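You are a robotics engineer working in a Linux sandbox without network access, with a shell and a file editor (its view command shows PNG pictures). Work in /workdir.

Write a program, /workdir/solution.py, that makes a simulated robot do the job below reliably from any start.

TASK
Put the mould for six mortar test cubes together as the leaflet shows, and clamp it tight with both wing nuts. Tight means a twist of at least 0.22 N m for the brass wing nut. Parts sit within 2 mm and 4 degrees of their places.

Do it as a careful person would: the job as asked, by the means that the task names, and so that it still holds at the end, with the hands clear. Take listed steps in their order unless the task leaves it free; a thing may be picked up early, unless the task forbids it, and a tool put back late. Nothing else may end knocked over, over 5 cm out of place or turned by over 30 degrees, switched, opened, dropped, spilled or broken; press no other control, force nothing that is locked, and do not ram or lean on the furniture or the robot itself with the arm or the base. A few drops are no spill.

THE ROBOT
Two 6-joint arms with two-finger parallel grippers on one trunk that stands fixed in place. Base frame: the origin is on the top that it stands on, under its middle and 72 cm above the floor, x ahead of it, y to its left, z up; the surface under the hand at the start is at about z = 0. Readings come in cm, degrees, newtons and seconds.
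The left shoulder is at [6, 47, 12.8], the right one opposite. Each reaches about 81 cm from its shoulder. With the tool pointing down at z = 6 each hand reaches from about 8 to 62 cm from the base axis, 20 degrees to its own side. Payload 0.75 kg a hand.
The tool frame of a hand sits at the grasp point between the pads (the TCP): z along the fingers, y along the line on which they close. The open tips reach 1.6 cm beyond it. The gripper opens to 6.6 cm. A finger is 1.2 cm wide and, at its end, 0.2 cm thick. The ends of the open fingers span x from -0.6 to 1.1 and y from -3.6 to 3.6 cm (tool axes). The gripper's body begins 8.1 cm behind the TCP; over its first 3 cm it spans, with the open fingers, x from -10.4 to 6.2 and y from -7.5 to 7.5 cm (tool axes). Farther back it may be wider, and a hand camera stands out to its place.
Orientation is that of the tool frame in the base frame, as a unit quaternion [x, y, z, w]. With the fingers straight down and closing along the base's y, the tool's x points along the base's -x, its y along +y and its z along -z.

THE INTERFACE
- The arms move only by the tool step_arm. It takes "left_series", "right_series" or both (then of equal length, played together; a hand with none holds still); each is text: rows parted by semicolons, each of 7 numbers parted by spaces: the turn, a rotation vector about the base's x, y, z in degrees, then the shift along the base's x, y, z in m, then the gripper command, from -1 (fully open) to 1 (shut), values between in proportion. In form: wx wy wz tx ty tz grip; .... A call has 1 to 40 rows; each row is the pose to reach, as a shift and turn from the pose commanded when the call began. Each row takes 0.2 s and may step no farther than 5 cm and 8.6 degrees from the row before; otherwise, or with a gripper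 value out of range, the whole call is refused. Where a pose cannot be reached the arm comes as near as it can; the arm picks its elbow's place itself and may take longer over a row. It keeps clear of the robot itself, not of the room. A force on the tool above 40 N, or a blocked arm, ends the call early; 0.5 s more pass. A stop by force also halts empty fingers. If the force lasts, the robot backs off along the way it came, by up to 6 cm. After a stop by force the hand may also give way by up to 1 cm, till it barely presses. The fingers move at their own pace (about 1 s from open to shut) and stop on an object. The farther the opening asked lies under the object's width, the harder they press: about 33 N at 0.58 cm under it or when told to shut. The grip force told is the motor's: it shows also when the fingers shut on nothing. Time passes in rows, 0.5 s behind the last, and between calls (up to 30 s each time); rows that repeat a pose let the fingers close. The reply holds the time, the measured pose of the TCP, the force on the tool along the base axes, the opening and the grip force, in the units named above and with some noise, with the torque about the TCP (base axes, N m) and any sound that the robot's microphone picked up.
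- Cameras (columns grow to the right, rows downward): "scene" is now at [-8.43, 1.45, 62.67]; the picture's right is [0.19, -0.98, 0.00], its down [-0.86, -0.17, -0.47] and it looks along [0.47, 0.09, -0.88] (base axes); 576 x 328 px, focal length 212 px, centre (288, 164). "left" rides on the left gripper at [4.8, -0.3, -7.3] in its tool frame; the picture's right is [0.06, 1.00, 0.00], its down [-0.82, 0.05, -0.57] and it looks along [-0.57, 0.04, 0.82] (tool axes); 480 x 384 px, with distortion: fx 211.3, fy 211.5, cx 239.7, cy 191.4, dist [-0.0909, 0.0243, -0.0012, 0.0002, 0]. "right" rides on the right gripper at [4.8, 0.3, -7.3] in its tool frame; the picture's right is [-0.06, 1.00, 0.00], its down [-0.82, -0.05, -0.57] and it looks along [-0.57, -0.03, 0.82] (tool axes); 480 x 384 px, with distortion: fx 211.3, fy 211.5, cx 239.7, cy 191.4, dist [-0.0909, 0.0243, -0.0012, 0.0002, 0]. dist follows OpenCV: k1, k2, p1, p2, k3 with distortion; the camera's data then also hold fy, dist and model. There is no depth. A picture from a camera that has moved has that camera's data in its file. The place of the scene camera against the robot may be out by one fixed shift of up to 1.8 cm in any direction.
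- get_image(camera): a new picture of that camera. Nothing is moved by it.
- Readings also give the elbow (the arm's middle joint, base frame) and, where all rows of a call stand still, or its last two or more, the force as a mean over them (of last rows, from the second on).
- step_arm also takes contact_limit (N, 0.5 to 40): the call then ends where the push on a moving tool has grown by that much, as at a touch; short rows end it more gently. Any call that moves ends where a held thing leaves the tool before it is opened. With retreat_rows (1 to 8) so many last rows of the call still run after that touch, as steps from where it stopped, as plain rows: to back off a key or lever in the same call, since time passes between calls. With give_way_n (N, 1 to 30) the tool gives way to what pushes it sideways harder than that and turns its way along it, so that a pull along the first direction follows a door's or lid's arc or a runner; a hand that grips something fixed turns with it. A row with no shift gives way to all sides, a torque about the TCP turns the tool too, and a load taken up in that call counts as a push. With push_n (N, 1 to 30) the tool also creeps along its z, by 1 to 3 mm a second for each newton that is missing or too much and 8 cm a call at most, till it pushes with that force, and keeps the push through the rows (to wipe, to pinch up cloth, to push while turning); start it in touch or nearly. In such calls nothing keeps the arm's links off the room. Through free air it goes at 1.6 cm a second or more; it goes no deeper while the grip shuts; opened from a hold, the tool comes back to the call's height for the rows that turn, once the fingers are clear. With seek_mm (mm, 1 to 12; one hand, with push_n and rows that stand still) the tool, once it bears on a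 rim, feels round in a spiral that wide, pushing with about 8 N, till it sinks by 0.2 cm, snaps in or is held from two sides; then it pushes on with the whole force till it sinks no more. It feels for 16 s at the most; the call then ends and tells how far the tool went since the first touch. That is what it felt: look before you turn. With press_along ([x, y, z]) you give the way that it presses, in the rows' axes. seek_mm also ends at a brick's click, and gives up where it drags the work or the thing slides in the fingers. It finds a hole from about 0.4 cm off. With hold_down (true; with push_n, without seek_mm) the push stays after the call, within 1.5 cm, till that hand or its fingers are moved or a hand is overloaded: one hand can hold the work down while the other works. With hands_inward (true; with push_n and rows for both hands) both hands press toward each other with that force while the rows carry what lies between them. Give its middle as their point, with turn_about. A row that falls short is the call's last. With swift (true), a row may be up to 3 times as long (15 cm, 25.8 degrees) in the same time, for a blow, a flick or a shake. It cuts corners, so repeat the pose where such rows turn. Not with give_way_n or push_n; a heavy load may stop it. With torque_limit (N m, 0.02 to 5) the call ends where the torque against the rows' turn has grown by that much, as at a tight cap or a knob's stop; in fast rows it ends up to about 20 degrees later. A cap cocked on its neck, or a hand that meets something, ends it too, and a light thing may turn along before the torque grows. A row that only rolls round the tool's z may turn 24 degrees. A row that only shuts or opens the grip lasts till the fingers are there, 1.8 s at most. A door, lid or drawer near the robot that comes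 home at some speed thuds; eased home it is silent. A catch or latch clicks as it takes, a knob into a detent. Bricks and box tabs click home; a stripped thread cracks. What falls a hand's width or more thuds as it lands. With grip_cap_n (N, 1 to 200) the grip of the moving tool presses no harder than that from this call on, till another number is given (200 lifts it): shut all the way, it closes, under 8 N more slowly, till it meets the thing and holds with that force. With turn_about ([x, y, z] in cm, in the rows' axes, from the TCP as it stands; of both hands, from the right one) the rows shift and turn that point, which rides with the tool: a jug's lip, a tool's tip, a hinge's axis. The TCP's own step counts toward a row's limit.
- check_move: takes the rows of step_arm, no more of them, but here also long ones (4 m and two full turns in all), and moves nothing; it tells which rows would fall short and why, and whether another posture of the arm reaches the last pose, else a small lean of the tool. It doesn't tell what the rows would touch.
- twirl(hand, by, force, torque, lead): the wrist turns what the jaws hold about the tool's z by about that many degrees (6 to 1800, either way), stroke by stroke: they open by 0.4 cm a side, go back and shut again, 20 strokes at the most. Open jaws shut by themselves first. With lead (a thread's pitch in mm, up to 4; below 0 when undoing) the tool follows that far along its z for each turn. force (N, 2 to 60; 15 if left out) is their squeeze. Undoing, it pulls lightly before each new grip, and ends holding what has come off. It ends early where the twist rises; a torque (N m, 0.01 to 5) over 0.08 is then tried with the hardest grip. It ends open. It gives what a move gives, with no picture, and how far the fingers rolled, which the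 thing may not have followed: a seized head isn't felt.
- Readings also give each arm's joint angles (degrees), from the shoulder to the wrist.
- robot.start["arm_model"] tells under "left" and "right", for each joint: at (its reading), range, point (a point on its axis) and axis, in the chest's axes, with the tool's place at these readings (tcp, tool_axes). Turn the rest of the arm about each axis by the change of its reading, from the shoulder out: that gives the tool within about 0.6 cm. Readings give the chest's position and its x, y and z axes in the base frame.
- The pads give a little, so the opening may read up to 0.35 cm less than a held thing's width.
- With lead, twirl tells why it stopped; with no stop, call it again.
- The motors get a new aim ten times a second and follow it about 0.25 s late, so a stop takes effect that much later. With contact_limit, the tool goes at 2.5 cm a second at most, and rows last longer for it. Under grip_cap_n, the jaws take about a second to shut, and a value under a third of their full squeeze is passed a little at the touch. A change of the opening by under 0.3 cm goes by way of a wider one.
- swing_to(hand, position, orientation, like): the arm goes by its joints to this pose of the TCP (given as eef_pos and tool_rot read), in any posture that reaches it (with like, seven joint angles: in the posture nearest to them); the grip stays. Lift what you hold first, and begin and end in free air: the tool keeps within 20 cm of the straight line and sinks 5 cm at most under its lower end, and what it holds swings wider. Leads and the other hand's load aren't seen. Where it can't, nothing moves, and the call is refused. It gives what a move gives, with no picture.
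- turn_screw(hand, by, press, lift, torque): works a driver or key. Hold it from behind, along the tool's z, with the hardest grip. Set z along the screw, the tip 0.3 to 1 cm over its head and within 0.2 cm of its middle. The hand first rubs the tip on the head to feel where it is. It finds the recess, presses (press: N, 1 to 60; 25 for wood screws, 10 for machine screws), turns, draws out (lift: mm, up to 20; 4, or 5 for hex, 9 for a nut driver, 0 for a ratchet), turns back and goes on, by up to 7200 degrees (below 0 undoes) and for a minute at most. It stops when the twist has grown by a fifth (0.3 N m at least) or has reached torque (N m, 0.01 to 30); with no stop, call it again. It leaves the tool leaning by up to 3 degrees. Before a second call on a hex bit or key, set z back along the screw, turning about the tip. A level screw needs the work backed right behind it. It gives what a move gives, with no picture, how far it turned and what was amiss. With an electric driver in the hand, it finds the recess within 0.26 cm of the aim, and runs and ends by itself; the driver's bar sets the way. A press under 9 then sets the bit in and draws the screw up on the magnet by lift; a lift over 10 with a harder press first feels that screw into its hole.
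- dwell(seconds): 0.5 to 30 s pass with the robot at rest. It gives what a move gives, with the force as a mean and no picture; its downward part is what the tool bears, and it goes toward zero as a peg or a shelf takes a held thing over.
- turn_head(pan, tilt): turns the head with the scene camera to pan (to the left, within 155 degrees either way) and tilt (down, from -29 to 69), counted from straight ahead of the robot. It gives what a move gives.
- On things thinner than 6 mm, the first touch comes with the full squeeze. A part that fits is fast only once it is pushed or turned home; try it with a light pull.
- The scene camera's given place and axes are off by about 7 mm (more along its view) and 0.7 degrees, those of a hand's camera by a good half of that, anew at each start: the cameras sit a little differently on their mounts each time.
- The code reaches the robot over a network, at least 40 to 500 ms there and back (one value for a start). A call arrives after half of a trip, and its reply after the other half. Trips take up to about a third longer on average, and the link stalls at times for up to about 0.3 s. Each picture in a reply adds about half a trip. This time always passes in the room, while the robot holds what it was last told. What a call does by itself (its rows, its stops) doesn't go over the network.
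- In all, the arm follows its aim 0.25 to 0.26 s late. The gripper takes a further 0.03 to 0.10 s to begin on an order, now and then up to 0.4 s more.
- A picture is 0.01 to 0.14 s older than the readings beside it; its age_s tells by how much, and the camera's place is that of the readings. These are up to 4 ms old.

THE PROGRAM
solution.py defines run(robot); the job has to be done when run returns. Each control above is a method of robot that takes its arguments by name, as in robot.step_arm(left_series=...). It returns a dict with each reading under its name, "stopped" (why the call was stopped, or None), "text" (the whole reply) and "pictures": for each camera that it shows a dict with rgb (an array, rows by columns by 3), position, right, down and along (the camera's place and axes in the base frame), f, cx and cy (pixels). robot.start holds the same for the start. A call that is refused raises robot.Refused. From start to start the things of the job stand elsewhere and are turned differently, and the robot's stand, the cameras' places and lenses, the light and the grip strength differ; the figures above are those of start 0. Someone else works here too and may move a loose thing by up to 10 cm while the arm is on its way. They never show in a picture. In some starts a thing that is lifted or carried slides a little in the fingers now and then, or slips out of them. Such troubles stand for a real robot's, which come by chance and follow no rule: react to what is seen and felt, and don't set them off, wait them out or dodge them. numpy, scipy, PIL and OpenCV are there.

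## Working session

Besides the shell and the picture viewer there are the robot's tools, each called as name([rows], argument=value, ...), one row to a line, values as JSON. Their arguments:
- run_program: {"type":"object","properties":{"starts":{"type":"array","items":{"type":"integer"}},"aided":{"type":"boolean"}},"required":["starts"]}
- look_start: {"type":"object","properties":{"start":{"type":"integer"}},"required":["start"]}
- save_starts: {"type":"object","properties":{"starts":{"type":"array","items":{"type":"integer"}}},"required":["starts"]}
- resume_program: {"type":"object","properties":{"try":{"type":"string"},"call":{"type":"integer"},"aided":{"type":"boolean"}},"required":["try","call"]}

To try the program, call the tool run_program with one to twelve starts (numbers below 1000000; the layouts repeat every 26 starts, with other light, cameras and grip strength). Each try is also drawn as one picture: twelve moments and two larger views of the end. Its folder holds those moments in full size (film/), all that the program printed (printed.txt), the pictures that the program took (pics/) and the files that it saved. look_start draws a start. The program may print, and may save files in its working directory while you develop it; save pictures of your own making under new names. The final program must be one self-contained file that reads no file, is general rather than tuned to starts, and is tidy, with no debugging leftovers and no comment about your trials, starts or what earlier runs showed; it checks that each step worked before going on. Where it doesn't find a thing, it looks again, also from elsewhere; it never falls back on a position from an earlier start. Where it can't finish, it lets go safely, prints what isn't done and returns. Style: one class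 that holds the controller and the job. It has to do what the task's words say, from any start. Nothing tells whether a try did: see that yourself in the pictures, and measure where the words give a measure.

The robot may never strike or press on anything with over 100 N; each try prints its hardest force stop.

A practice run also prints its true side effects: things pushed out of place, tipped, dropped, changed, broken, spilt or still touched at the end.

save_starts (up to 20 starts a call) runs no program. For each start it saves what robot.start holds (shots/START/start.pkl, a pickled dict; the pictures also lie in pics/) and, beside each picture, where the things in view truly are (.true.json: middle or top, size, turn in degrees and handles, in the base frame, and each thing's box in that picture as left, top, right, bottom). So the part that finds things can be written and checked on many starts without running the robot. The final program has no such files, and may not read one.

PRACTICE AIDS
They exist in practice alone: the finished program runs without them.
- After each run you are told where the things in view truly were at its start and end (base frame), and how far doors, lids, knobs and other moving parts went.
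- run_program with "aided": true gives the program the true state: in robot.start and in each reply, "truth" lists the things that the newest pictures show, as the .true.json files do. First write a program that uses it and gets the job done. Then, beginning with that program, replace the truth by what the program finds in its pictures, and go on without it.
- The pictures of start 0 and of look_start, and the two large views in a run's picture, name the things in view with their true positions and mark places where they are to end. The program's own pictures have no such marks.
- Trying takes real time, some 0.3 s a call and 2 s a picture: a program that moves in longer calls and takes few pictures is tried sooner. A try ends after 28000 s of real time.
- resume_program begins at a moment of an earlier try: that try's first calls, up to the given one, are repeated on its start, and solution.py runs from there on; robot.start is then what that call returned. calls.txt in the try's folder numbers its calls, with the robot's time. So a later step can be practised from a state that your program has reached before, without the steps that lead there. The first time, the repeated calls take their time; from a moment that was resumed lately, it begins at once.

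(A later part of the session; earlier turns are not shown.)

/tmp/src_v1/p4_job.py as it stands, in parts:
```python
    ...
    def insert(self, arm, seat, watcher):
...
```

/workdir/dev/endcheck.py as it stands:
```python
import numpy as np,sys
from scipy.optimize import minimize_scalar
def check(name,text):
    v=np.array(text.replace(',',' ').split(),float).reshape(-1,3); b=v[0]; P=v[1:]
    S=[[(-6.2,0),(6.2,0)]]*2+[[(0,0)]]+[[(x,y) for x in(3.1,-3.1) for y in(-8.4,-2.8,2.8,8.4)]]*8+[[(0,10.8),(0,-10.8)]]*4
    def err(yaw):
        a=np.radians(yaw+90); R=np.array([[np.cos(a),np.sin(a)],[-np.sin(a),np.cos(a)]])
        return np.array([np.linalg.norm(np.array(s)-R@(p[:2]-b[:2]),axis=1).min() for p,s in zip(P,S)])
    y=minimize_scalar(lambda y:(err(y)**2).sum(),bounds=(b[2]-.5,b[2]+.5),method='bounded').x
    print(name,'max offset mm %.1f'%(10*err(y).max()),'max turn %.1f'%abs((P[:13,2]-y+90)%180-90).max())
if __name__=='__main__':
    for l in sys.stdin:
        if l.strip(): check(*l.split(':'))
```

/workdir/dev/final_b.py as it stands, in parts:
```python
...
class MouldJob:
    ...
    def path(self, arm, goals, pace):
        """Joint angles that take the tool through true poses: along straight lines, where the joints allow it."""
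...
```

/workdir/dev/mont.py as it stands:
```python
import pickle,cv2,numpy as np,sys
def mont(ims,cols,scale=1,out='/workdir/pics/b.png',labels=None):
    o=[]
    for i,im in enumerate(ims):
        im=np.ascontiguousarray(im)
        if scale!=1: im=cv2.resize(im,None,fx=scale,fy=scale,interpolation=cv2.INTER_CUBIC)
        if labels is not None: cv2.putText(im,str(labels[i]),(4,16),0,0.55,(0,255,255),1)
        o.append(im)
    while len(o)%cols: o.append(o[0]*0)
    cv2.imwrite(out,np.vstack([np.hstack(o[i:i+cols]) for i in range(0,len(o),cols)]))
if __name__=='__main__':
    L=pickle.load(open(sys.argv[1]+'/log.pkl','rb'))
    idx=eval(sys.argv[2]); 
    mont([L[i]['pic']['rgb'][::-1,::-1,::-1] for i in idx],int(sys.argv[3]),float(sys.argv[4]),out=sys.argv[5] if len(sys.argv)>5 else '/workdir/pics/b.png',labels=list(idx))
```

View /workdir/runs/035_start1021/film.png

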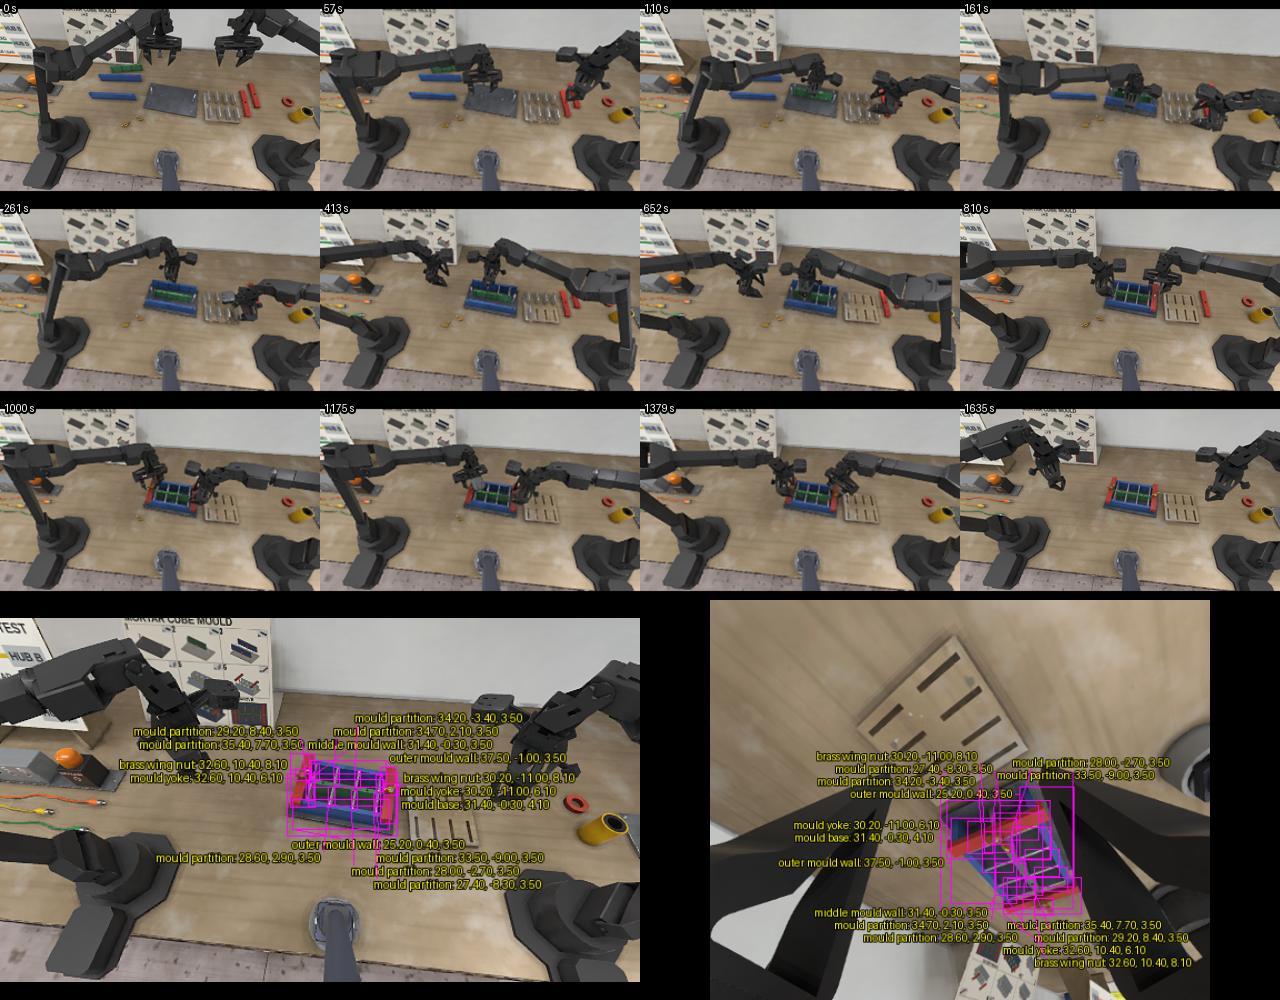

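```bash
cd /workdir; cat dev/pics.py; sed -n 410,428p runs/035_start1015/calls.txt | tr '\n' ';'; echo; sed -n 385,402p runs/035_start1016/calls.txt | tr '\n' ';'; echo; sed -n 424,460p runs/035_start1020/calls.txt | tr '\n' ';'; for r in 1015 1016 1020; do echo; ls runs/035_start$r/pics | grep scene.png | tr '\n' ' '; done
```

```text
"""pics.py RUN n1,n2,.. cols scale : the program's own pictures, upright"""
import sys,cv2,glob,numpy as np; sys.path.insert(0,'/workdir/dev')
from mont import mont
ns=list(eval(sys.argv[2])); fs=[f for n in ns for f in glob.glob(f'/workdir/runs/{sys.argv[1]}/pics/{n:03d}_*.png')]
ims=[cv2.imread(f)[::-1,::-1][84:,60:420] if 'scene' not in f else cv2.imread(f)[:300,108:468] for f in fs]
mont([i.copy() for i in ims],int(sys.argv[3]),float(sys.argv[4]),labels=[f.split('/')[-1][:5] for f in fs])
410 654.5 s get_image;411 656.0 s step_arm;412 658.4 s step_arm;413 658.5 s get_image;414 658.7 s get_image;415 665.1 s step_arm;416 671.2 s step_arm;417 672.4 s step_arm;418 672.5 s get_image;419 679.6 s step_arm;420 680.8 s step_arm;421 685.9 s step_arm;422 687.0 s turn_head;423 687.2 s get_image;424 689.0 s turn_head;425 689.1 s get_image;426 693.6 s step_arm;427 693.8 s get_image;428 697.4 s step_arm;
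385 620.7 s get_image;386 620.9 s get_image;387 627.2 s step_arm;388 633.3 s step_arm;389 634.5 s step_arm;390 634.7 s get_image;391 636.3 s step_arm;392 638.5 s step_arm;393 638.6 s get_image;394 644.9 s step_arm;395 646.3 s step_arm;396 651.6 s step_arm;397 652.7 s turn_head;398 652.8 s get_image;399 654.8 s step_arm;400 655.9 s turn_head;401 656.0 s get_image;402 660.4 s step_arm;
424 652.0 s step_arm;425 652.0 s get_image;426 654.4 s step_arm;427 654.4 s get_image;428 656.0 s step_arm;429 656.0 s get_image;430 658.6 s step_arm;431 659.4 s swing_to;432 665.4 s step_arm;433 666.8 s step_arm;434 667.7 s swing_to;435 672.5 s step_arm;436 673.6 s turn_head;437 673.7 s get_image;438 675.4 s turn_head;439 675.6 s get_image;440 681.9 s step_arm;441 683.3 s step_arm;442 685.1 s step_arm;443 685.1 s get_image;444 688.7 s step_arm;445 688.8 s get_image;446 692.4 s step_arm;447 692.5 s get_image;448 696.4 s get_image;449 700.1 s step_arm;450 700.2 s get_image;451 701.7 s step_arm;452 703.7 s step_arm;453 703.8 s get_image;454 708.8 s step_arm;455 709.9 s turn_head;456 709.9 s get_image;457 711.7 s turn_head;458 711.8 s get_image;459 718.0 s step_arm;460 719.4 s step_arm;
000_scene.png 007_scene.png 470_scene.png 472_scene.png 524_scene.png 755_scene.png 
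000_scene.png 007_scene.png 445_scene.png 448_scene.png 488_scene.png 698_scene.png 
000_scene.png 007_scene.png 484_scene.png 486_scene.png 503_scene.png 505_scene.png 547_scene.png 
```

```bash
cd /workdir; python3 - <<'E'
import sys,cv2,glob; sys.path.insert(0,'/workdir/dev')
from mont import mont
ims=[];lab=[]
for r,n in((1015,470),(1016,445),(1020,484),(1020,503)):
    fs=sorted(glob.glob(f'runs/035_start{r}/pics/*.png'),key=lambda f:int(f.split('/')[-1].split('_')[0])); fs=[f for f in fs if 'scene' not in f]
    k=[int(f.split('/')[-1].split('_')[0])>n for f in fs].index(True)
    for f in fs[k-2:k+3]: ims.append(cv2.imread(f)[::-1,::-1][84:,60:420].copy()); lab.append(f'{r} '+f.split('/')[-1][:5])
mont(ims,5,0.85,labels=lab)
E
```

```text
(no output)
```

View /workdir/pics/b.png

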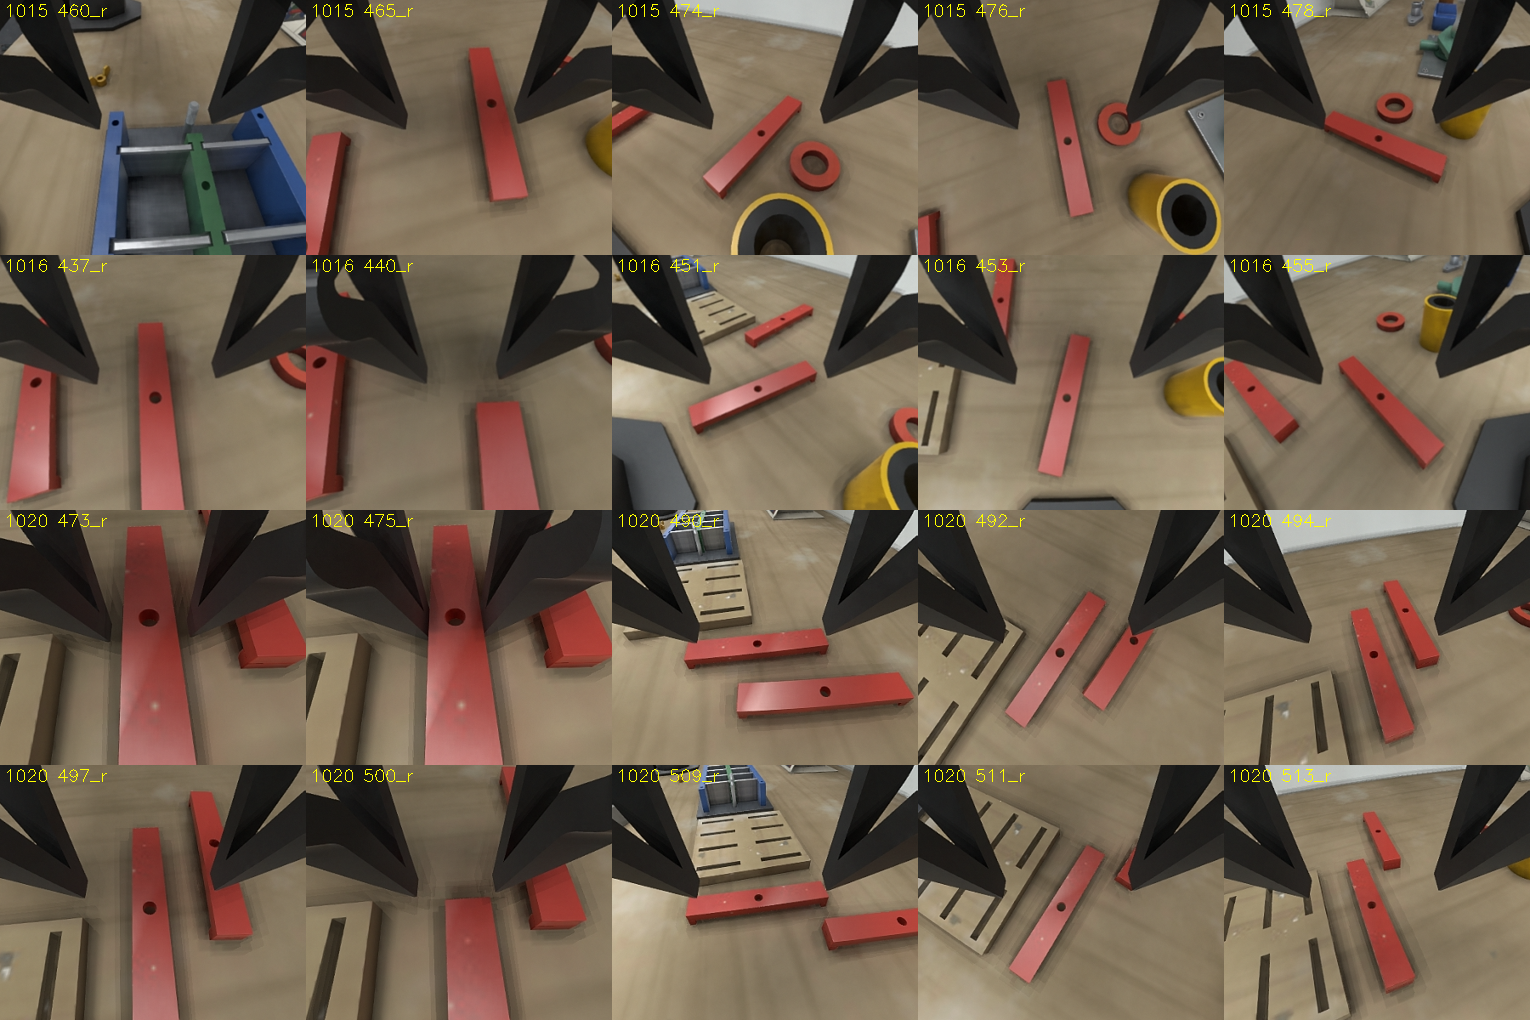

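run_program(starts=[1022,1023,1024,1025,1026,1027,1028,1029,1030,1031,1032,1033])

```text
start 1022: the program ran to its end; ended at 1376 s after 853 calls; force stops 0; side effects: none; picture: runs/036_start1022/film.png
truly, at the start (base frame, cm): mould base middle [26.8, 4.1, 4.1], turned -96.0 degrees; outer mould wall middle [22.8, 34.9, 2.5], turned -92.0 degrees; outer mould wall middle [27.1, 34.9, 2.5], turned -95.0 degrees; middle mould wall middle [34.3, 31.9, 2.5], turned -104.0 degrees; mould partition middle [19.2, -13.7, 2.9], turned -90.0 degrees; mould partition middle [19.2, -17.9, 2.9], turned -90.0 degrees; mould partition middle [19.2, -22.1, 2.9], turned -90.0 degrees; mould partition middle [19.2, -26.3, 2.9], turned -90.0 degrees; mould partition middle [27.8, -13.7, 2.9], turned -90.0 degrees; mould partition middle [27.8, -17.9, 2.9], turned -90.0 degrees; mould partition middle [27.8, -22.1, 2.9], turned -90.0 degrees; mould partition middle [27.8, -26.3, 2.9], turned -90.0 degrees; mould yoke middle [29.0, -32.2, 0.9], turned -89.0 degrees; mould yoke middle [24.0, -38.4, 0.9], turned -99.0 degrees; brass wing nut middle [13.6, 16.5, 1.2], turned -67.0 degrees; brass wing nut middle [7.2, 27.2, 1.2], turned -87.0 degrees
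truly, at the end (base frame, cm): mould base middle [26.8, 4.1, 4.1], turned -96.0 degrees; outer mould wall middle [33.0, 3.4, 3.5], turned 84.0 degrees; outer mould wall middle [20.6, 4.7, 3.5], turned -96.0 degrees; middle mould wall middle [26.8, 4.0, 3.5], turned -96.0 degrees; mould partition middle [30.7, 12.1, 3.5], turned -96.0 degrees; mould partition middle [30.2, 6.5, 3.5], turned -96.0 degrees; mould partition middle [29.6, 0.9, 3.5], turned -96.0 degrees; mould partition middle [29.0, -4.6, 3.5], turned -96.0 degrees; mould partition middle [24.5, 12.7, 3.5], turned -96.0 degrees; mould partition middle [24.0, 7.1, 3.5], turned -96.0 degrees; mould partition middle [23.4, 1.6, 3.5], turned -96.0 degrees; mould partition middle [22.8, -4.0, 3.5], turned -96.0 degrees; mould yoke middle [27.9, 14.8, 6.1], turned 84.0 degrees; mould yoke middle [25.6, -6.7, 6.1], turned -95.0 degrees; brass wing nut middle [27.9, 14.8, 8.1], turned 118.0 degrees; brass wing nut middle [25.7, -6.7, 8.1], turned 2.0 degrees
The mould is put together and both wing nuts are tight.

start 1023: the program ran to its end; ended at 1421 s after 858 calls; force stops 0; side effects: none; picture: runs/036_start1023/film.png
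truly, at the start (base frame, cm): mould base middle [19.5, -0.4, 4.1], turned -97.0 degrees; outer mould wall middle [22.3, 33.1, 2.5], turned -90.0 degrees; outer mould wall middle [41.6, 23.2, 2.5], turned -114.0 degrees; middle mould wall middle [26.3, 32.3, 2.5], turned -95.0 degrees; mould partition middle [19.2, -18.7, 2.9], turned -90.0 degrees; mould partition middle [19.2, -22.9, 2.9], turned -90.0 degrees; mould partition middle [19.2, -27.1, 2.9], turned -90.0 degrees; mould partition middle [19.2, -31.3, 2.9], turned -90.0 degrees; mould partition middle [27.8, -18.7, 2.9], turned -90.0 degrees; mould partition middle [27.8, -22.9, 2.9], turned -90.0 degrees; mould partition middle [27.8, -27.1, 2.9], turned -90.0 degrees; mould partition middle [27.8, -31.3, 2.9], turned -90.0 degrees; mould yoke middle [29.3, -36.2, 0.9], turned -91.0 degrees; mould yoke middle [21.9, -47.6, 0.9], turned -76.0 degrees; brass wing nut middle [12.2, 17.9, 1.2], turned -73.0 degrees; brass wing nut middle [12.0, 27.5, 1.2], turned -121.0 degrees
truly, at the end (base frame, cm): mould base middle [19.5, -0.4, 4.1], turned -97.0 degrees; outer mould wall middle [13.4, 0.3, 3.5], turned -97.0 degrees; outer mould wall middle [25.7, -1.2, 3.5], turned 83.0 degrees; middle mould wall middle [19.5, -0.5, 3.5], turned -97.0 degrees; mould partition middle [23.6, 7.5, 3.5], turned -97.0 degrees; mould partition middle [23.0, 1.9, 3.5], turned -97.0 degrees; mould partition middle [22.2, -3.6, 3.5], turned -97.0 degrees; mould partition middle [21.6, -9.2, 3.5], turned -97.0 degrees; mould partition middle [17.4, 8.2, 3.5], turned -97.0 degrees; mould partition middle [16.8, 2.7, 3.5], turned -97.0 degrees; mould partition middle [16.2, -2.9, 3.5], turned -97.0 degrees; mould partition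 middle [15.5, -8.4, 3.5], turned -97.0 degrees; mould yoke middle [20.8, 10.4, 6.1], turned 83.0 degrees; mould yoke middle [18.2, -11.2, 6.1], turned -97.0 degrees; brass wing nut middle [18.3, -11.1, 8.1], turned 102.0 degrees; brass wing nut middle [20.8, 10.3, 8.1], turned 113.0 degrees
The mould is put together and both wing nuts are tight.

start 1024: the program ran to its end; ended at 1483 s after 805 calls; force stops 0; side effects: none; picture: runs/036_start1024/film.png
truly, at the start (base frame, cm): mould base middle [30.9, -0.8, 4.1], turned -100.0 degrees; outer mould wall middle [27.4, 33.9, 2.5], turned -82.0 degrees; outer mould wall middle [33.8, 27.5, 2.5], turned -86.0 degrees; middle mould wall middle [46.0, 28.0, 2.5], turned -80.0 degrees; mould partition middle [24.2, -18.7, 2.9], turned -90.0 degrees; mould partition middle [24.2, -22.9, 2.9], turned -90.0 degrees; mould partition middle [24.2, -27.1, 2.9], turned -90.0 degrees; mould partition middle [24.2, -31.3, 2.9], turned -90.0 degrees; mould partition middle [32.8, -18.7, 2.9], turned -90.0 degrees; mould partition middle [32.8, -22.9, 2.9], turned -90.0 degrees; mould partition middle [32.8, -27.1, 2.9], turned -90.0 degrees; mould partition middle [32.8, -31.3, 2.9], turned -90.0 degrees; mould yoke middle [28.5, -37.4, 0.9], turned -100.0 degrees; mould yoke middle [29.6, -48.0, 0.9], turned -99.0 degrees; brass wing nut middle [15.9, 22.0, 1.2], turned -116.0 degrees; brass wing nut middle [16.1, 15.5, 1.2], turned -85.0 degrees
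truly, at the end (base frame, cm): mould base middle [30.8, -0.8, 4.1], turned -100.0 degrees; outer mould wall middle [36.9, -1.9, 3.5], turned 80.0 degrees; outer mould wall middle [24.8, 0.2, 3.5], turned -100.0 degrees; middle mould wall middle [30.9, -0.9, 3.5], turned -100.0 degrees; mould partition middle [35.4, 6.8, 3.5], turned -100.0 degrees; mould partition middle [34.4, 1.4, 3.5], turned -101.0 degrees; mould partition middle [33.4, -4.1, 3.5], turned -100.0 degrees; mould partition middle [32.4, -9.6, 3.5], turned -100.0 degrees; mould partition middle [29.3, 8.0, 3.5], turned -100.0 degrees; mould partition middle [28.3, 2.4, 3.5], turned -100.0 degrees; mould partition middle [27.4, -3.1, 3.5], turned -100.0 degrees; mould partition middle [26.4, -8.6, 3.5], turned -100.0 degrees; mould yoke middle [32.8, 9.8, 6.1], turned 80.0 degrees; mould yoke middle [28.9, -11.5, 6.1], turned -100.0 degrees; brass wing nut middle [28.9, -11.4, 8.1], turned -50.0 degrees; brass wing nut middle [32.8, 9.8, 8.1], turned -122.0 degrees
The mould is put together and both wing nuts are tight.

start 1025: the program ran to its end; ended at 1565 s after 835 calls; force stops 0; side effects: none; picture: runs/036_start1025/film.png
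truly, at the start (base frame, cm): mould base middle [29.1, 11.7, 4.1], turned -88.0 degrees; outer mould wall middle [27.5, 39.5, 2.5], turned -96.0 degrees; outer mould wall middle [32.7, 39.4, 2.5], turned -92.0 degrees; middle mould wall middle [50.6, 34.8, 2.5], turned -96.0 degrees; mould partition middle [24.2, -8.7, 2.9], turned -90.0 degrees; mould partition middle [24.2, -12.9, 2.9], turned -90.0 degrees; mould partition middle [24.2, -17.1, 2.9], turned -90.0 degrees; mould partition middle [24.2, -21.3, 2.9], turned -90.0 degrees; mould partition middle [32.8, -8.7, 2.9], turned -90.0 degrees; mould partition middle [32.8, -12.9, 2.9], turned -90.0 degrees; mould partition middle [32.8, -17.1, 2.9], turned -90.0 degrees; mould partition middle [32.8, -21.3, 2.9], turned -90.0 degrees; mould yoke middle [23.4, -28.0, 0.9], turned -85.0 degrees; mould yoke middle [27.2, -37.0, 0.9], turned -94.0 degrees; brass wing nut middle [17.8, 28.1, 1.2], turned -91.0 degrees; brass wing nut middle [20.4, 33.9, 1.2], turned -108.0 degrees
truly, at the end (base frame, cm): mould base middle [29.1, 11.7, 4.1], turned -88.0 degrees; outer mould wall middle [35.3, 12.0, 3.5], turned 92.0 degrees; outer mould wall middle [22.8, 11.6, 3.5], turned -88.0 degrees; middle mould wall middle [29.1, 11.8, 3.5], turned -88.0 degrees; mould partition middle [31.8, 20.3, 3.5], turned -88.0 degrees; mould partition middle [32.0, 14.6, 3.5], turned -88.0 degrees; mould partition middle [32.3, 9.0, 3.5], turned -88.0 degrees; mould partition middle [32.5, 3.4, 3.5], turned -88.0 degrees; mould partition middle [25.6, 20.0, 3.5], turned -89.0 degrees; mould partition middle [25.9, 14.4, 3.5], turned -88.0 degrees; mould partition middle [26.1, 8.9, 3.5], turned -88.0 degrees; mould partition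 middle [26.3, 3.3, 3.5], turned -88.0 degrees; mould yoke middle [28.7, 22.5, 6.1], turned 92.0 degrees; mould yoke middle [29.4, 1.0, 6.1], turned -88.0 degrees; brass wing nut middle [28.7, 22.5, 8.1], turned 125.0 degrees; brass wing nut middle [29.4, 0.9, 8.1], turned 120.0 degrees
The mould is put together and both wing nuts are tight.

start 1026: the program ran to its end; ended at 1749 s after 852 calls; force stops 0; side effects: none; picture: runs/036_start1026/film.png
truly, at the start (base frame, cm): mould base middle [25.2, -0.4, 4.1], turned -86.0 degrees; outer mould wall middle [12.9, 22.5, 2.5], turned -87.0 degrees; outer mould wall middle [26.8, 29.7, 2.5], turned -93.0 degrees; middle mould wall middle [35.8, 24.9, 2.5], turned -82.0 degrees; mould partition middle [19.2, -18.7, 2.9], turned -90.0 degrees; mould partition middle [19.2, -22.9, 2.9], turned -90.0 degrees; mould partition middle [19.2, -27.1, 2.9], turned -90.0 degrees; mould partition middle [19.2, -31.3, 2.9], turned -90.0 degrees; mould partition middle [27.8, -18.7, 2.9], turned -90.0 degrees; mould partition middle [27.8, -22.9, 2.9], turned -90.0 degrees; mould partition middle [27.8, -27.1, 2.9], turned -90.0 degrees; mould partition middle [27.8, -31.3, 2.9], turned -90.0 degrees; mould yoke middle [33.6, -37.3, 0.9], turned -85.0 degrees; mould yoke middle [31.7, -47.1, 0.9], turned -67.0 degrees; brass wing nut middle [9.1, 8.6, 1.2], turned -94.0 degrees; brass wing nut middle [20.9, 21.3, 1.2], turned -60.0 degrees
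truly, at the end (base frame, cm): mould base middle [25.2, -0.5, 4.1], turned -86.0 degrees; outer mould wall middle [31.4, -0.1, 3.5], turned 94.0 degrees; outer mould wall middle [19.0, -0.9, 3.5], turned -86.0 degrees; middle mould wall middle [25.2, -0.5, 3.5], turned -86.0 degrees; mould partition middle [27.7, 8.1, 3.5], turned -86.0 degrees; mould partition middle [28.4, -3.1, 3.5], turned -86.0 degrees; mould partition middle [28.8, -8.7, 3.5], turned -86.0 degrees; mould partition middle [28.1, 2.5, 3.5], turned -86.0 degrees; mould partition middle [21.5, 7.7, 3.5], turned -86.0 degrees; mould partition middle [21.9, 2.1, 3.5], turned -86.0 degrees; mould partition middle [22.3, -3.5, 3.5], turned -86.0 degrees; mould partition middle [22.6, -9.1, 3.5], turned -86.0 degrees; mould yoke middle [25.8, -11.3, 6.1], turned -86.0 degrees; mould yoke middle [24.5, 10.4, 6.1], turned 94.0 degrees; brass wing nut middle [25.9, -11.2, 8.1], turned 3.0 degrees; brass wing nut middle [24.5, 10.3, 8.1], turned -97.0 degrees
The mould is put together and both wing nuts are tight.

start 1027: the program ran to its end; ended at 1645 s after 852 calls; force stops 0; side effects: none; picture: runs/036_start1027/film.png
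truly, at the start (base frame, cm): mould base middle [22.6, 0.2, 4.1], turned -104.0 degrees; outer mould wall middle [22.3, 29.5, 2.5], turned -92.0 degrees; outer mould wall middle [39.1, 21.2, 2.5], turned -103.0 degrees; middle mould wall middle [29.7, 30.3, 2.5], turned -105.0 degrees; mould partition middle [19.2, -18.7, 2.9], turned -90.0 degrees; mould partition middle [19.2, -22.9, 2.9], turned -90.0 degrees; mould partition middle [19.2, -27.1, 2.9], turned -90.0 degrees; mould partition middle [19.2, -31.3, 2.9], turned -90.0 degrees; mould partition middle [27.8, -18.7, 2.9], turned -90.0 degrees; mould partition middle [27.8, -22.9, 2.9], turned -90.0 degrees; mould partition middle [27.8, -27.1, 2.9], turned -90.0 degrees; mould partition middle [27.8, -31.3, 2.9], turned -90.0 degrees; mould yoke middle [30.8, -37.6, 0.9], turned -97.0 degrees; mould yoke middle [26.4, -43.4, 0.9], turned -96.0 degrees; brass wing nut middle [11.2, 19.1, 1.2], turned -93.0 degrees; brass wing nut middle [5.9, 20.6, 1.2], turned -113.0 degrees
truly, at the end (base frame, cm): mould base middle [22.5, 0.2, 4.1], turned -104.0 degrees; outer mould wall middle [16.5, 1.6, 3.5], turned -104.0 degrees; outer mould wall middle [28.5, -1.4, 3.5], turned 76.0 degrees; middle mould wall middle [22.5, 0.1, 3.5], turned -104.0 degrees; mould partition middle [27.6, 7.5, 3.5], turned -105.0 degrees; mould partition middle [26.3, 2.1, 3.5], turned -104.0 degrees; mould partition middle [24.9, -3.3, 3.5], turned -104.0 degrees; mould partition middle [23.5, -8.7, 3.5], turned -104.0 degrees; mould partition middle [21.6, 9.0, 3.5], turned -104.0 degrees; mould partition middle [20.3, 3.6, 3.5], turned -104.0 degrees; mould partition middle [18.9, -1.9, 3.5], turned -104.0 degrees;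 mould partition middle [17.5, -7.3, 3.5], turned -104.0 degrees; mould yoke middle [25.2, 10.7, 6.1], turned 76.0 degrees; mould yoke middle [19.9, -10.4, 6.1], turned -104.0 degrees; brass wing nut middle [25.2, 10.7, 8.1], turned -131.0 degrees; brass wing nut middle [19.9, -10.3, 8.1], turned 102.0 degrees
The mould is put together and both wing nuts are tight.

start 1028: the program ran to its end; ended at 1336 s after 813 calls; force stops 0; side effects: none; picture: runs/036_start1028/film.png
truly, at the start (base frame, cm): mould base middle [29.5, 1.0, 4.1], turned -91.0 degrees; outer mould wall middle [26.5, 30.5, 2.5], turned -93.0 degrees; outer mould wall middle [34.0, 30.1, 2.5], turned -89.0 degrees; middle mould wall middle [44.7, 29.6, 2.5], turned -69.0 degrees; mould partition middle [24.2, -18.7, 2.9], turned -90.0 degrees; mould partition middle [24.2, -22.9, 2.9], turned -90.0 degrees; mould partition middle [24.2, -27.1, 2.9], turned -90.0 degrees; mould partition middle [24.2, -31.3, 2.9], turned -90.0 degrees; mould partition middle [32.8, -18.7, 2.9], turned -90.0 degrees; mould partition middle [32.8, -22.9, 2.9], turned -90.0 degrees; mould partition middle [32.8, -27.1, 2.9], turned -90.0 degrees; mould partition middle [32.8, -31.3, 2.9], turned -90.0 degrees; mould yoke middle [36.1, -35.9, 0.9], turned -87.0 degrees; mould yoke middle [25.4, -47.1, 0.9], turned -63.0 degrees; brass wing nut middle [18.0, 19.5, 1.2], turned -86.0 degrees; brass wing nut middle [15.7, 27.3, 1.2], turned -104.0 degrees
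truly, at the end (base frame, cm): mould base middle [29.5, 1.0, 4.1], turned -92.0 degrees; outer mould wall middle [35.7, 0.8, 3.5], turned 89.0 degrees; outer mould wall middle [23.3, 1.2, 3.5], turned -92.0 degrees; middle mould wall middle [29.5, 1.0, 3.5], turned -91.0 degrees; mould partition middle [32.8, 9.3, 3.5], turned -92.0 degrees; mould partition middle [32.7, 3.7, 3.5], turned -92.0 degrees; mould partition middle [32.6, -1.9, 3.5], turned -92.0 degrees; mould partition middle [32.5, -7.5, 3.5], turned -92.0 degrees; mould partition middle [26.7, 9.5, 3.5], turned -92.0 degrees; mould partition middle [26.5, 3.9, 3.5], turned -92.0 degrees; mould partition middle [26.3, -1.7, 3.5], turned -92.0 degrees; mould partition middle [26.2, -7.3, 3.5], turned -92.0 degrees; mould yoke middle [29.8, 11.8, 6.1], turned 88.0 degrees; mould yoke middle [29.2, -9.8, 6.1], turned -92.0 degrees; brass wing nut middle [29.8, 11.8, 8.1], turned 115.0 degrees; brass wing nut middle [29.2, -9.8, 8.1], turned -113.0 degrees
The mould is put together and both wing nuts are tight.

start 1029: the program ran to its end; ended at 1330 s after 810 calls; force stops 0; side effects: none; picture: runs/036_start1029/film.png
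truly, at the start (base frame, cm): mould base middle [26.0, 13.5, 4.1], turned -94.0 degrees; outer mould wall middle [25.3, 47.3, 2.5], turned -90.0 degrees; outer mould wall middle [40.6, 40.9, 2.5], turned -79.0 degrees; middle mould wall middle [32.0, 46.3, 2.5], turned -94.0 degrees; mould partition middle [19.2, -3.7, 2.9], turned -90.0 degrees; mould partition middle [19.2, -7.9, 2.9], turned -90.0 degrees; mould partition middle [19.2, -12.1, 2.9], turned -90.0 degrees; mould partition middle [19.2, -16.3, 2.9], turned -90.0 degrees; mould partition middle [27.8, -3.7, 2.9], turned -90.0 degrees; mould partition middle [27.8, -7.9, 2.9], turned -90.0 degrees; mould partition middle [27.8, -12.1, 2.9], turned -90.0 degrees; mould partition middle [27.8, -16.3, 2.9], turned -90.0 degrees; mould yoke middle [38.3, -23.6, 0.9], turned -93.0 degrees; mould yoke middle [17.5, -30.6, 0.9], turned -52.0 degrees; brass wing nut middle [13.2, 24.2, 1.2], turned -69.0 degrees; brass wing nut middle [3.7, 31.1, 1.2], turned -65.0 degrees
truly, at the end (base frame, cm): mould base middle [26.0, 13.5, 4.1], turned -94.0 degrees; outer mould wall middle [32.2, 13.1, 3.5], turned 86.0 degrees; outer mould wall middle [19.8, 14.0, 3.5], turned -94.0 degrees; middle mould wall middle [26.0, 13.5, 3.5], turned -94.0 degrees; mould partition middle [29.7, 21.7, 3.5], turned -94.0 degrees; mould partition middle [29.3, 16.1, 3.5], turned -94.0 degrees; mould partition middle [28.9, 10.5, 3.5], turned -93.0 degrees; mould partition middle [28.5, 4.9, 3.5], turned -94.0 degrees; mould partition middle [23.5, 22.1, 3.5], turned -95.0 degrees; mould partition middle [23.1, 16.6, 3.5], turned -95.0 degrees; mould partition middle [22.7, 10.9, 3.5], turned -94.0 degrees; mould partition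 middle [22.4, 5.3, 3.5], turned -94.0 degrees; mould yoke middle [26.7, 24.4, 6.1], turned 86.0 degrees; mould yoke middle [25.2, 2.7, 6.1], turned -94.0 degrees; brass wing nut middle [26.7, 24.3, 8.1], turned 76.0 degrees; brass wing nut middle [25.3, 2.8, 8.1], turned -110.0 degrees
The mould is put together and both wing nuts are tight.

start 1030: the program ran to its end; ended at 1510 s after 845 calls; force stops 0; side effects: none; picture: runs/036_start1030/film.png
truly, at the start (base frame, cm): mould base middle [22.5, 6.0, 4.1], turned -87.0 degrees; outer mould wall middle [23.5, 38.5, 2.5], turned -98.0 degrees; outer mould wall middle [39.9, 24.9, 2.5], turned -92.0 degrees; middle mould wall middle [33.9, 34.0, 2.5], turned -104.0 degrees; mould partition middle [19.2, -13.7, 2.9], turned -90.0 degrees; mould partition middle [19.2, -17.9, 2.9], turned -90.0 degrees; mould partition middle [19.2, -22.1, 2.9], turned -90.0 degrees; mould partition middle [19.2, -26.3, 2.9], turned -90.0 degrees; mould partition middle [27.8, -13.7, 2.9], turned -90.0 degrees; mould partition middle [27.8, -17.9, 2.9], turned -90.0 degrees; mould partition middle [27.8, -22.1, 2.9], turned -90.0 degrees; mould partition middle [27.8, -26.3, 2.9], turned -90.0 degrees; mould yoke middle [21.9, -32.1, 0.9], turned -98.0 degrees; mould yoke middle [36.0, -39.1, 0.9], turned -90.0 degrees; brass wing nut middle [9.5, 25.4, 1.2], turned -113.0 degrees; brass wing nut middle [16.2, 25.9, 1.2], turned -121.0 degrees
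truly, at the end (base frame, cm): mould base middle [22.5, 6.0, 4.1], turned -87.0 degrees; outer mould wall middle [28.7, 6.3, 3.5], turned 93.0 degrees; outer mould wall middle [16.4, 5.7, 3.5], turned -87.0 degrees; middle mould wall middle [22.5, 5.9, 3.5], turned -87.0 degrees; mould partition middle [25.2, 14.6, 3.5], turned -86.0 degrees; mould partition middle [25.4, 8.9, 3.5], turned -87.0 degrees; mould partition middle [25.8, 3.3, 3.5], turned -87.0 degrees; mould partition middle [26.0, -2.3, 3.5], turned -87.0 degrees; mould partition middle [19.0, 14.2, 3.5], turned -88.0 degrees; mould partition middle [19.3, 8.6, 3.5], turned -88.0 degrees; mould partition middle [19.6, 3.1, 3.5], turned -88.0 degrees; mould partition middle [19.9, -2.5, 3.5], turned -88.0 degrees; mould yoke middle [23.1, -4.8, 6.1], turned -87.0 degrees; mould yoke middle [22.0, 16.8, 6.1], turned 92.0 degrees; brass wing nut middle [22.0, 16.8, 8.1], turned 142.0 degrees; brass wing nut middle [23.0, -4.8, 8.1], turned 20.0 degrees
The mould is put together and both wing nuts are tight.

start 1031: the program ran to its end; ended at 1397 s after 810 calls; force stops 0; side effects: none; picture: runs/036_start1031/film.png
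truly, at the start (base frame, cm): mould base middle [25.3, 10.2, 4.1], turned -99.0 degrees; outer mould wall middle [28.9, 38.4, 2.5], turned -87.0 degrees; outer mould wall middle [45.5, 29.6, 2.5], turned -76.0 degrees; middle mould wall middle [37.8, 42.9, 2.5], turned -88.0 degrees; mould partition middle [24.2, -8.7, 2.9], turned -90.0 degrees; mould partition middle [24.2, -12.9, 2.9], turned -90.0 degrees; mould partition middle [24.2, -17.1, 2.9], turned -90.0 degrees; mould partition middle [24.2, -21.3, 2.9], turned -90.0 degrees; mould partition middle [32.8, -8.7, 2.9], turned -90.0 degrees; mould partition middle [32.8, -12.9, 2.9], turned -90.0 degrees; mould partition middle [32.8, -17.1, 2.9], turned -90.0 degrees; mould partition middle [32.8, -21.3, 2.9], turned -90.0 degrees; mould yoke middle [27.9, -27.7, 0.9], turned -92.0 degrees; mould yoke middle [33.4, -37.8, 0.9], turned -74.0 degrees; brass wing nut middle [14.5, 31.1, 1.2], turned -70.0 degrees; brass wing nut middle [8.6, 24.2, 1.2], turned -100.0 degrees
truly, at the end (base frame, cm): mould base middle [25.3, 10.2, 4.1], turned -99.0 degrees; outer mould wall middle [19.2, 11.1, 3.5], turned -99.0 degrees; outer mould wall middle [31.4, 9.1, 3.5], turned 81.0 degrees; middle mould wall middle [25.3, 10.1, 3.5], turned -99.0 degrees; mould partition middle [29.7, 18.0, 3.5], turned -99.0 degrees; mould partition middle [28.8, 12.4, 3.5], turned -100.0 degrees; mould partition middle [27.9, 6.8, 3.5], turned -100.0 degrees; mould partition middle [27.0, 1.3, 3.5], turned -100.0 degrees; mould partition middle [23.6, 18.9, 3.5], turned -99.0 degrees; mould partition middle [22.7, 13.4, 3.5], turned -100.0 degrees; mould partition middle [21.8, 7.9, 3.5], turned -99.0 degrees; mould partition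 middle [20.8, 2.3, 3.5], turned -99.0 degrees; mould yoke middle [23.5, -0.5, 6.1], turned -99.0 degrees; mould yoke middle [27.1, 20.8, 6.1], turned 80.0 degrees; brass wing nut middle [27.1, 20.8, 8.1], turned -63.0 degrees; brass wing nut middle [23.5, -0.5, 8.1], turned -124.0 degrees
The mould is put together and both wing nuts are tight.

start 1032: the program ran to its end; ended at 1624 s after 842 calls; force stops 0; side effects: none; picture: runs/036_start1032/film.png
truly, at the start (base frame, cm): mould base middle [24.3, 0.2, 4.1], turned -95.0 degrees; outer mould wall middle [25.2, 28.1, 2.5], turned -90.0 degrees; outer mould wall middle [30.5, 31.7, 2.5], turned -77.0 degrees; middle mould wall middle [44.0, 31.3, 2.5], turned -57.0 degrees; mould partition middle [24.2, -18.7, 2.9], turned -90.0 degrees; mould partition middle [24.2, -22.9, 2.9], turned -90.0 degrees; mould partition middle [24.2, -27.1, 2.9], turned -90.0 degrees; mould partition middle [24.2, -31.3, 2.9], turned -90.0 degrees; mould partition middle [32.8, -18.7, 2.9], turned -90.0 degrees; mould partition middle [32.8, -22.9, 2.9], turned -90.0 degrees; mould partition middle [32.8, -27.1, 2.9], turned -90.0 degrees; mould partition middle [32.8, -31.3, 2.9], turned -90.0 degrees; mould yoke middle [33.3, -37.9, 0.9], turned -95.0 degrees; mould yoke middle [33.2, -46.2, 0.9], turned -93.0 degrees; brass wing nut middle [17.3, 19.8, 1.2], turned -105.0 degrees; brass wing nut middle [13.9, 29.6, 1.2], turned -118.0 degrees
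truly, at the end (base frame, cm): mould base middle [24.3, 0.2, 4.1], turned -95.0 degrees; outer mould wall middle [18.2, 0.7, 3.5], turned -95.0 degrees; outer mould wall middle [30.5, -0.4, 3.5], turned 85.0 degrees; middle mould wall middle [24.4, 0.1, 3.5], turned -95.0 degrees; mould partition middle [28.3, 8.2, 3.5], turned -96.0 degrees; mould partition middle [27.7, 2.6, 3.5], turned -96.0 degrees; mould partition middle [27.2, -2.9, 3.5], turned -96.0 degrees; mould partition middle [26.7, -8.5, 3.5], turned -96.0 degrees; mould partition middle [22.1, 8.8, 3.5], turned -96.0 degrees; mould partition middle [21.6, 3.2, 3.5], turned -95.0 degrees; mould partition middle [21.1, -2.3, 3.5], turned -95.0 degrees; mould partition middle [20.5, -7.9, 3.5], turned -95.0 degrees; mould yoke middle [25.3, 11.0, 6.1], turned 85.0 degrees; mould yoke middle [23.4, -10.6, 6.1], turned -96.0 degrees; brass wing nut middle [25.3, 11.0, 8.1], turned 138.0 degrees; brass wing nut middle [23.3, -10.6, 8.1], turned -49.0 degrees
The mould is put together and both wing nuts are tight.

start 1033: the program ran to its end; ended at 1348 s after 801 calls; force stops 0; side effects: none; picture: runs/036_start1033/film.png
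truly, at the start (base frame, cm): mould base middle [21.1, 3.6, 4.1], turned -82.0 degrees; outer mould wall middle [23.0, 36.8, 2.5], turned -93.0 degrees; outer mould wall middle [40.5, 26.7, 2.5], turned -99.0 degrees; middle mould wall middle [28.6, 36.7, 2.5], turned -98.0 degrees; mould partition middle [19.2, -13.7, 2.9], turned -90.0 degrees; mould partition middle [19.2, -17.9, 2.9], turned -90.0 degrees; mould partition middle [19.2, -22.1, 2.9], turned -90.0 degrees; mould partition middle [19.2, -26.3, 2.9], turned -90.0 degrees; mould partition middle [27.8, -13.7, 2.9], turned -90.0 degrees; mould partition middle [27.8, -17.9, 2.9], turned -90.0 degrees; mould partition middle [27.8, -22.1, 2.9], turned -90.0 degrees; mould partition middle [27.8, -26.3, 2.9], turned -90.0 degrees; mould yoke middle [30.6, -32.1, 0.9], turned -82.0 degrees; mould yoke middle [35.5, -41.7, 0.9], turned -56.0 degrees; brass wing nut middle [11.3, 26.6, 1.2], turned -88.0 degrees; brass wing nut middle [7.0, 19.9, 1.2], turned -69.0 degrees
truly, at the end (base frame, cm): mould base middle [21.1, 3.6, 4.1], turned -82.0 degrees; outer mould wall middle [15.0, 2.7, 3.5], turned -82.0 degrees; outer mould wall middle [27.2, 4.4, 3.5], turned 98.0 degrees; middle mould wall middle [21.2, 3.6, 3.5], turned -82.0 degrees; mould partition middle [23.1, 12.3, 3.5], turned -82.0 degrees; mould partition middle [23.8, 6.8, 3.5], turned -82.0 degrees; mould partition middle [24.6, 1.2, 3.5], turned -82.0 degrees; mould partition middle [25.4, -4.3, 3.5], turned -82.0 degrees; mould partition middle [17.0, 11.5, 3.5], turned -82.0 degrees; mould partition middle [17.7, 5.9, 3.5], turned -82.0 degrees; mould partition middle [18.4, 0.4, 3.5], turned -82.0 degrees; mould partition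 middle [19.2, -5.2, 3.5], turned -82.0 degrees; mould yoke middle [22.5, -7.1, 6.1], turned -82.0 degrees; mould yoke middle [19.6, 14.4, 6.1], turned 98.0 degrees; brass wing nut middle [19.7, 14.3, 8.1], turned 135.0 degrees; brass wing nut middle [22.6, -7.1, 8.1], turned -43.0 degrees
The mould is put together and both wing nuts are tight.
```

```bash
cd /workdir; python3 dev/endcheck.py <<'E'
1022:26.8 4.1 -96,33 3.4 84,20.6 4.7 -96,26.8 4 -96,30.7 12.1 -96,30.2 6.5 -96,29.6 .9 -96,29 -4.6 -96,24.5 12.7 -96,24 7.1 -96,23.4 1.6 -96,22.8 -4 -96,27.9 14.8 84,25.6 -6.7 -95,27.9 14.8 0,25.7 -6.7 0
1023:19.5 -.4 -97,13.4 .3 -97,25.7 -1.2 83,19.5 -.5 -97,23.6 7.5 -97,23 1.9 -97,22.2 -3.6 -97,21.6 -9.2 -97,17.4 8.2 -97,16.8 2.7 -97,16.2 -2.9 -97,15.5 -8.4 -97,20.8 10.4 83,18.2 -11.2 -97,18.3 -11.1 0,20.8 10.3 0
1024:30.8 -.8 -100,36.9 -1.9 80,24.8 .2 -100,30.9 -.9 -100,35.4 6.8 -100,34.4 1.4 -101,33.4 -4.1 -100,32.4 -9.6 -100,29.3 8 -100,28.3 2.4 -100,27.4 -3.1 -100,26.4 -8.6 -100,32.8 9.8 80,28.9 -11.5 -100,28.9 -11.4 0,32.8 9.8 0
1025:29.1 11.7 -88,35.3 12 92,22.8 11.6 -88,29.1 11.8 -88,31.8 20.3 -88,32 14.6 -88,32.3 9 -88,32.5 3.4 -88,25.6 20 -89,25.9 14.4 -88,26.1 8.9 -88,26.3 3.3 -88,28.7 22.5 92,29.4 1 -88,28.7 22.5 0,29.4 .9 0
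1026:25.2 -.5 -86,31.4 -.1 94,19 -.9 -86,25.2 -.5 -86,27.7 8.1 -86,28.4 -3.1 -86,28.8 -8.7 -86,28.1 2.5 -86,21.5 7.7 -86,21.9 2.1 -86,22.3 -3.5 -86,22.6 -9.1 -86,25.8 -11.3 -86,24.5 10.4 94,25.9 -11.2 0,24.5 10.3 0
1027:22.5 .2 -104,16.5 1.6 -104,28.5 -1.4 76,22.5 .1 -104,27.6 7.5 -105,26.3 2.1 -104,24.9 -3.3 -104,23.5 -8.7 -104,21.6 9 -104,20.3 3.6 -104,18.9 -1.9 -104,17.5 -7.3 -104,25.2 10.7 76,19.9 -10.4 -104,25.2 10.7 0,19.9 -10.3 0
1028:29.5 1 -92,35.7 .8 89,23.3 1.2 -92,29.5 1 -91,32.8 9.3 -92,32.7 3.7 -92,32.6 -1.9 -92,32.5 -7.5 -92,26.7 9.5 -92,26.5 3.9 -92,26.3 -1.7 -92,26.2 -7.3 -92,29.8 11.8 88,29.2 -9.8 -92,29.8 11.8 0,29.2 -9.8 0
1029:26 13.5 -94,32.2 13.1 86,19.8 14 -94,26 13.5 -94,29.7 21.7 -94,29.3 16.1 -94,28.9 10.5 -93,28.5 4.9 -94,23.5 22.1 -95,23.1 16.6 -95,22.7 10.9 -94,22.4 5.3 -94,26.7 24.4 86,25.2 2.7 -94,26.7 24.3 0,25.3 2.8 0
1030:22.5 6 -87,28.7 6.3 93,16.4 5.7 -87,22.5 5.9 -87,25.2 14.6 -86,25.4 8.9 -87,25.8 3.3 -87,26 -2.3 -87,19 14.2 -88,19.3 8.6 -88,19.6 3.1 -88,19.9 -2.5 -88,23.1 -4.8 -87,22 16.8 92,22 16.8 0,23 -4.8 0
1031:25.3 10.2 -99,19.2 11.1 -99,31.4 9.1 81,25.3 10.1 -99,29.7 18 -99,28.8 12.4 -100,27.9 6.8 -100,27 1.3 -100,23.6 18.9 -99,22.7 13.4 -100,21.8 7.9 -99,20.8 2.3 -99,23.5 -.5 -99,27.1 20.8 80,27.1 20.8 0,23.5 -.5 0
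1032:24.3 .2 -95,18.2 .7 -95,30.5 -.4 85,24.4 .1 -95,28.3 8.2 -96,27.7 2.6 -96,27.2 -2.9 -96,26.7 -8.5 -96,22.1 8.8 -96,21.6 3.2 -95,21.1 -2.3 -95,20.5 -7.9 -95,25.3 11 85,23.4 -10.6 -96,25.3 11 0,23.3 -10.6 0
1033:21.1 3.6 -82,15 2.7 -82,27.2 4.4 98,21.2 3.6 -82,23.1 12.3 -82,23.8 6.8 -82,24.6 1.2 -82,25.4 -4.3 -82,17 11.5 -82,17.7 5.9 -82,18.4 .4 -82,19.2 -5.2 -82,22.5 -7.1 -82,19.6 14.4 98,19.7 14.3 0,22.6 -7.1 0
E
cat > dev/losses.py <<'E'
import sys,cv2,glob; sys.path.insert(0,'/workdir/dev')
from mont import mont
ims=[];lab=[]
num=lambda f:int(f.split('/')[-1].split('_')[0])
for r in sorted(glob.glob(f'/workdir/runs/{sys.argv[1]}_*')):
    C=[l.split() for l in open(r+'/calls.txt')]; heads=[int(c[0]) for c in C if c[3]=='turn_head'][1:]
    firsts=[h for i,h in enumerate(heads) if i==0 or h-heads[i-1]>5]
    fs=[f for f in sorted(glob.glob(r+'/pics/*.png'),key=num) if num(f)>0]; gi=[int(c[0]) for c in C if c[3]=='get_image']
    print(r[-4:],heads,len(fs),len(gi))
    for h in firsts:
        print('   ',' '.join(c[3][:5] for c in C[h-10:h]))
        hand=[(g,f) for g,f in zip(gi,fs) if 'scene' not in f]; k=[g>h for g,f in hand].index(True)
        for g,f in hand[k-2:k+2]: ims.append(cv2.imread(f)[::-1,::-1][84:,60:420].copy()); lab.append(f'{r[-4:]} {g}')
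mont(ims,8,0.6,labels=lab)
E
python3 dev/losses.py 036
```

```text
1022 max offset mm 1.1 max turn 0.9
1023 max offset mm 1.5 max turn 0.2
1024 max offset mm 1.7 max turn 0.8
1025 max offset mm 1.6 max turn 1.0
1026 max offset mm 1.2 max turn 0.4
1027 max offset mm 1.7 max turn 0.9
1028 max offset mm 1.3 max turn 0.6
1029 max offset mm 1.3 max turn 1.1
1030 max offset mm 1.0 max turn 1.2
1031 max offset mm 1.4 max turn 0.5
1032 max offset mm 1.6 max turn 0.7
1033 max offset mm 1.1 max turn 0.3
1022 [412, 415] 286 286
    step_ get_i step_ get_i step_ swing step_ step_ step_ turn_
1023 [75, 78] 293 293
    step_ get_i step_ get_i step_ swing step_ step_ step_ turn_
1024 [] 277 277
1025 [226, 230] 282 282
    step_ step_ step_ get_i step_ swing step_ step_ step_ turn_
1026 [] 286 286
1027 [660, 663] 289 289
    step_ get_i step_ step_ step_ get_i step_ step_ step_ turn_
1028 [656, 659] 283 283
    step_ step_ step_ get_i step_ step_ get_i step_ step_ turn_
1029 [] 277 277
1030 [] 281 281
1031 [] 267 267
1032 [402, 404] 284 284
    step_ step_ get_i step_ step_ get_i step_ step_ step_ turn_
1033 [] 277 277
```

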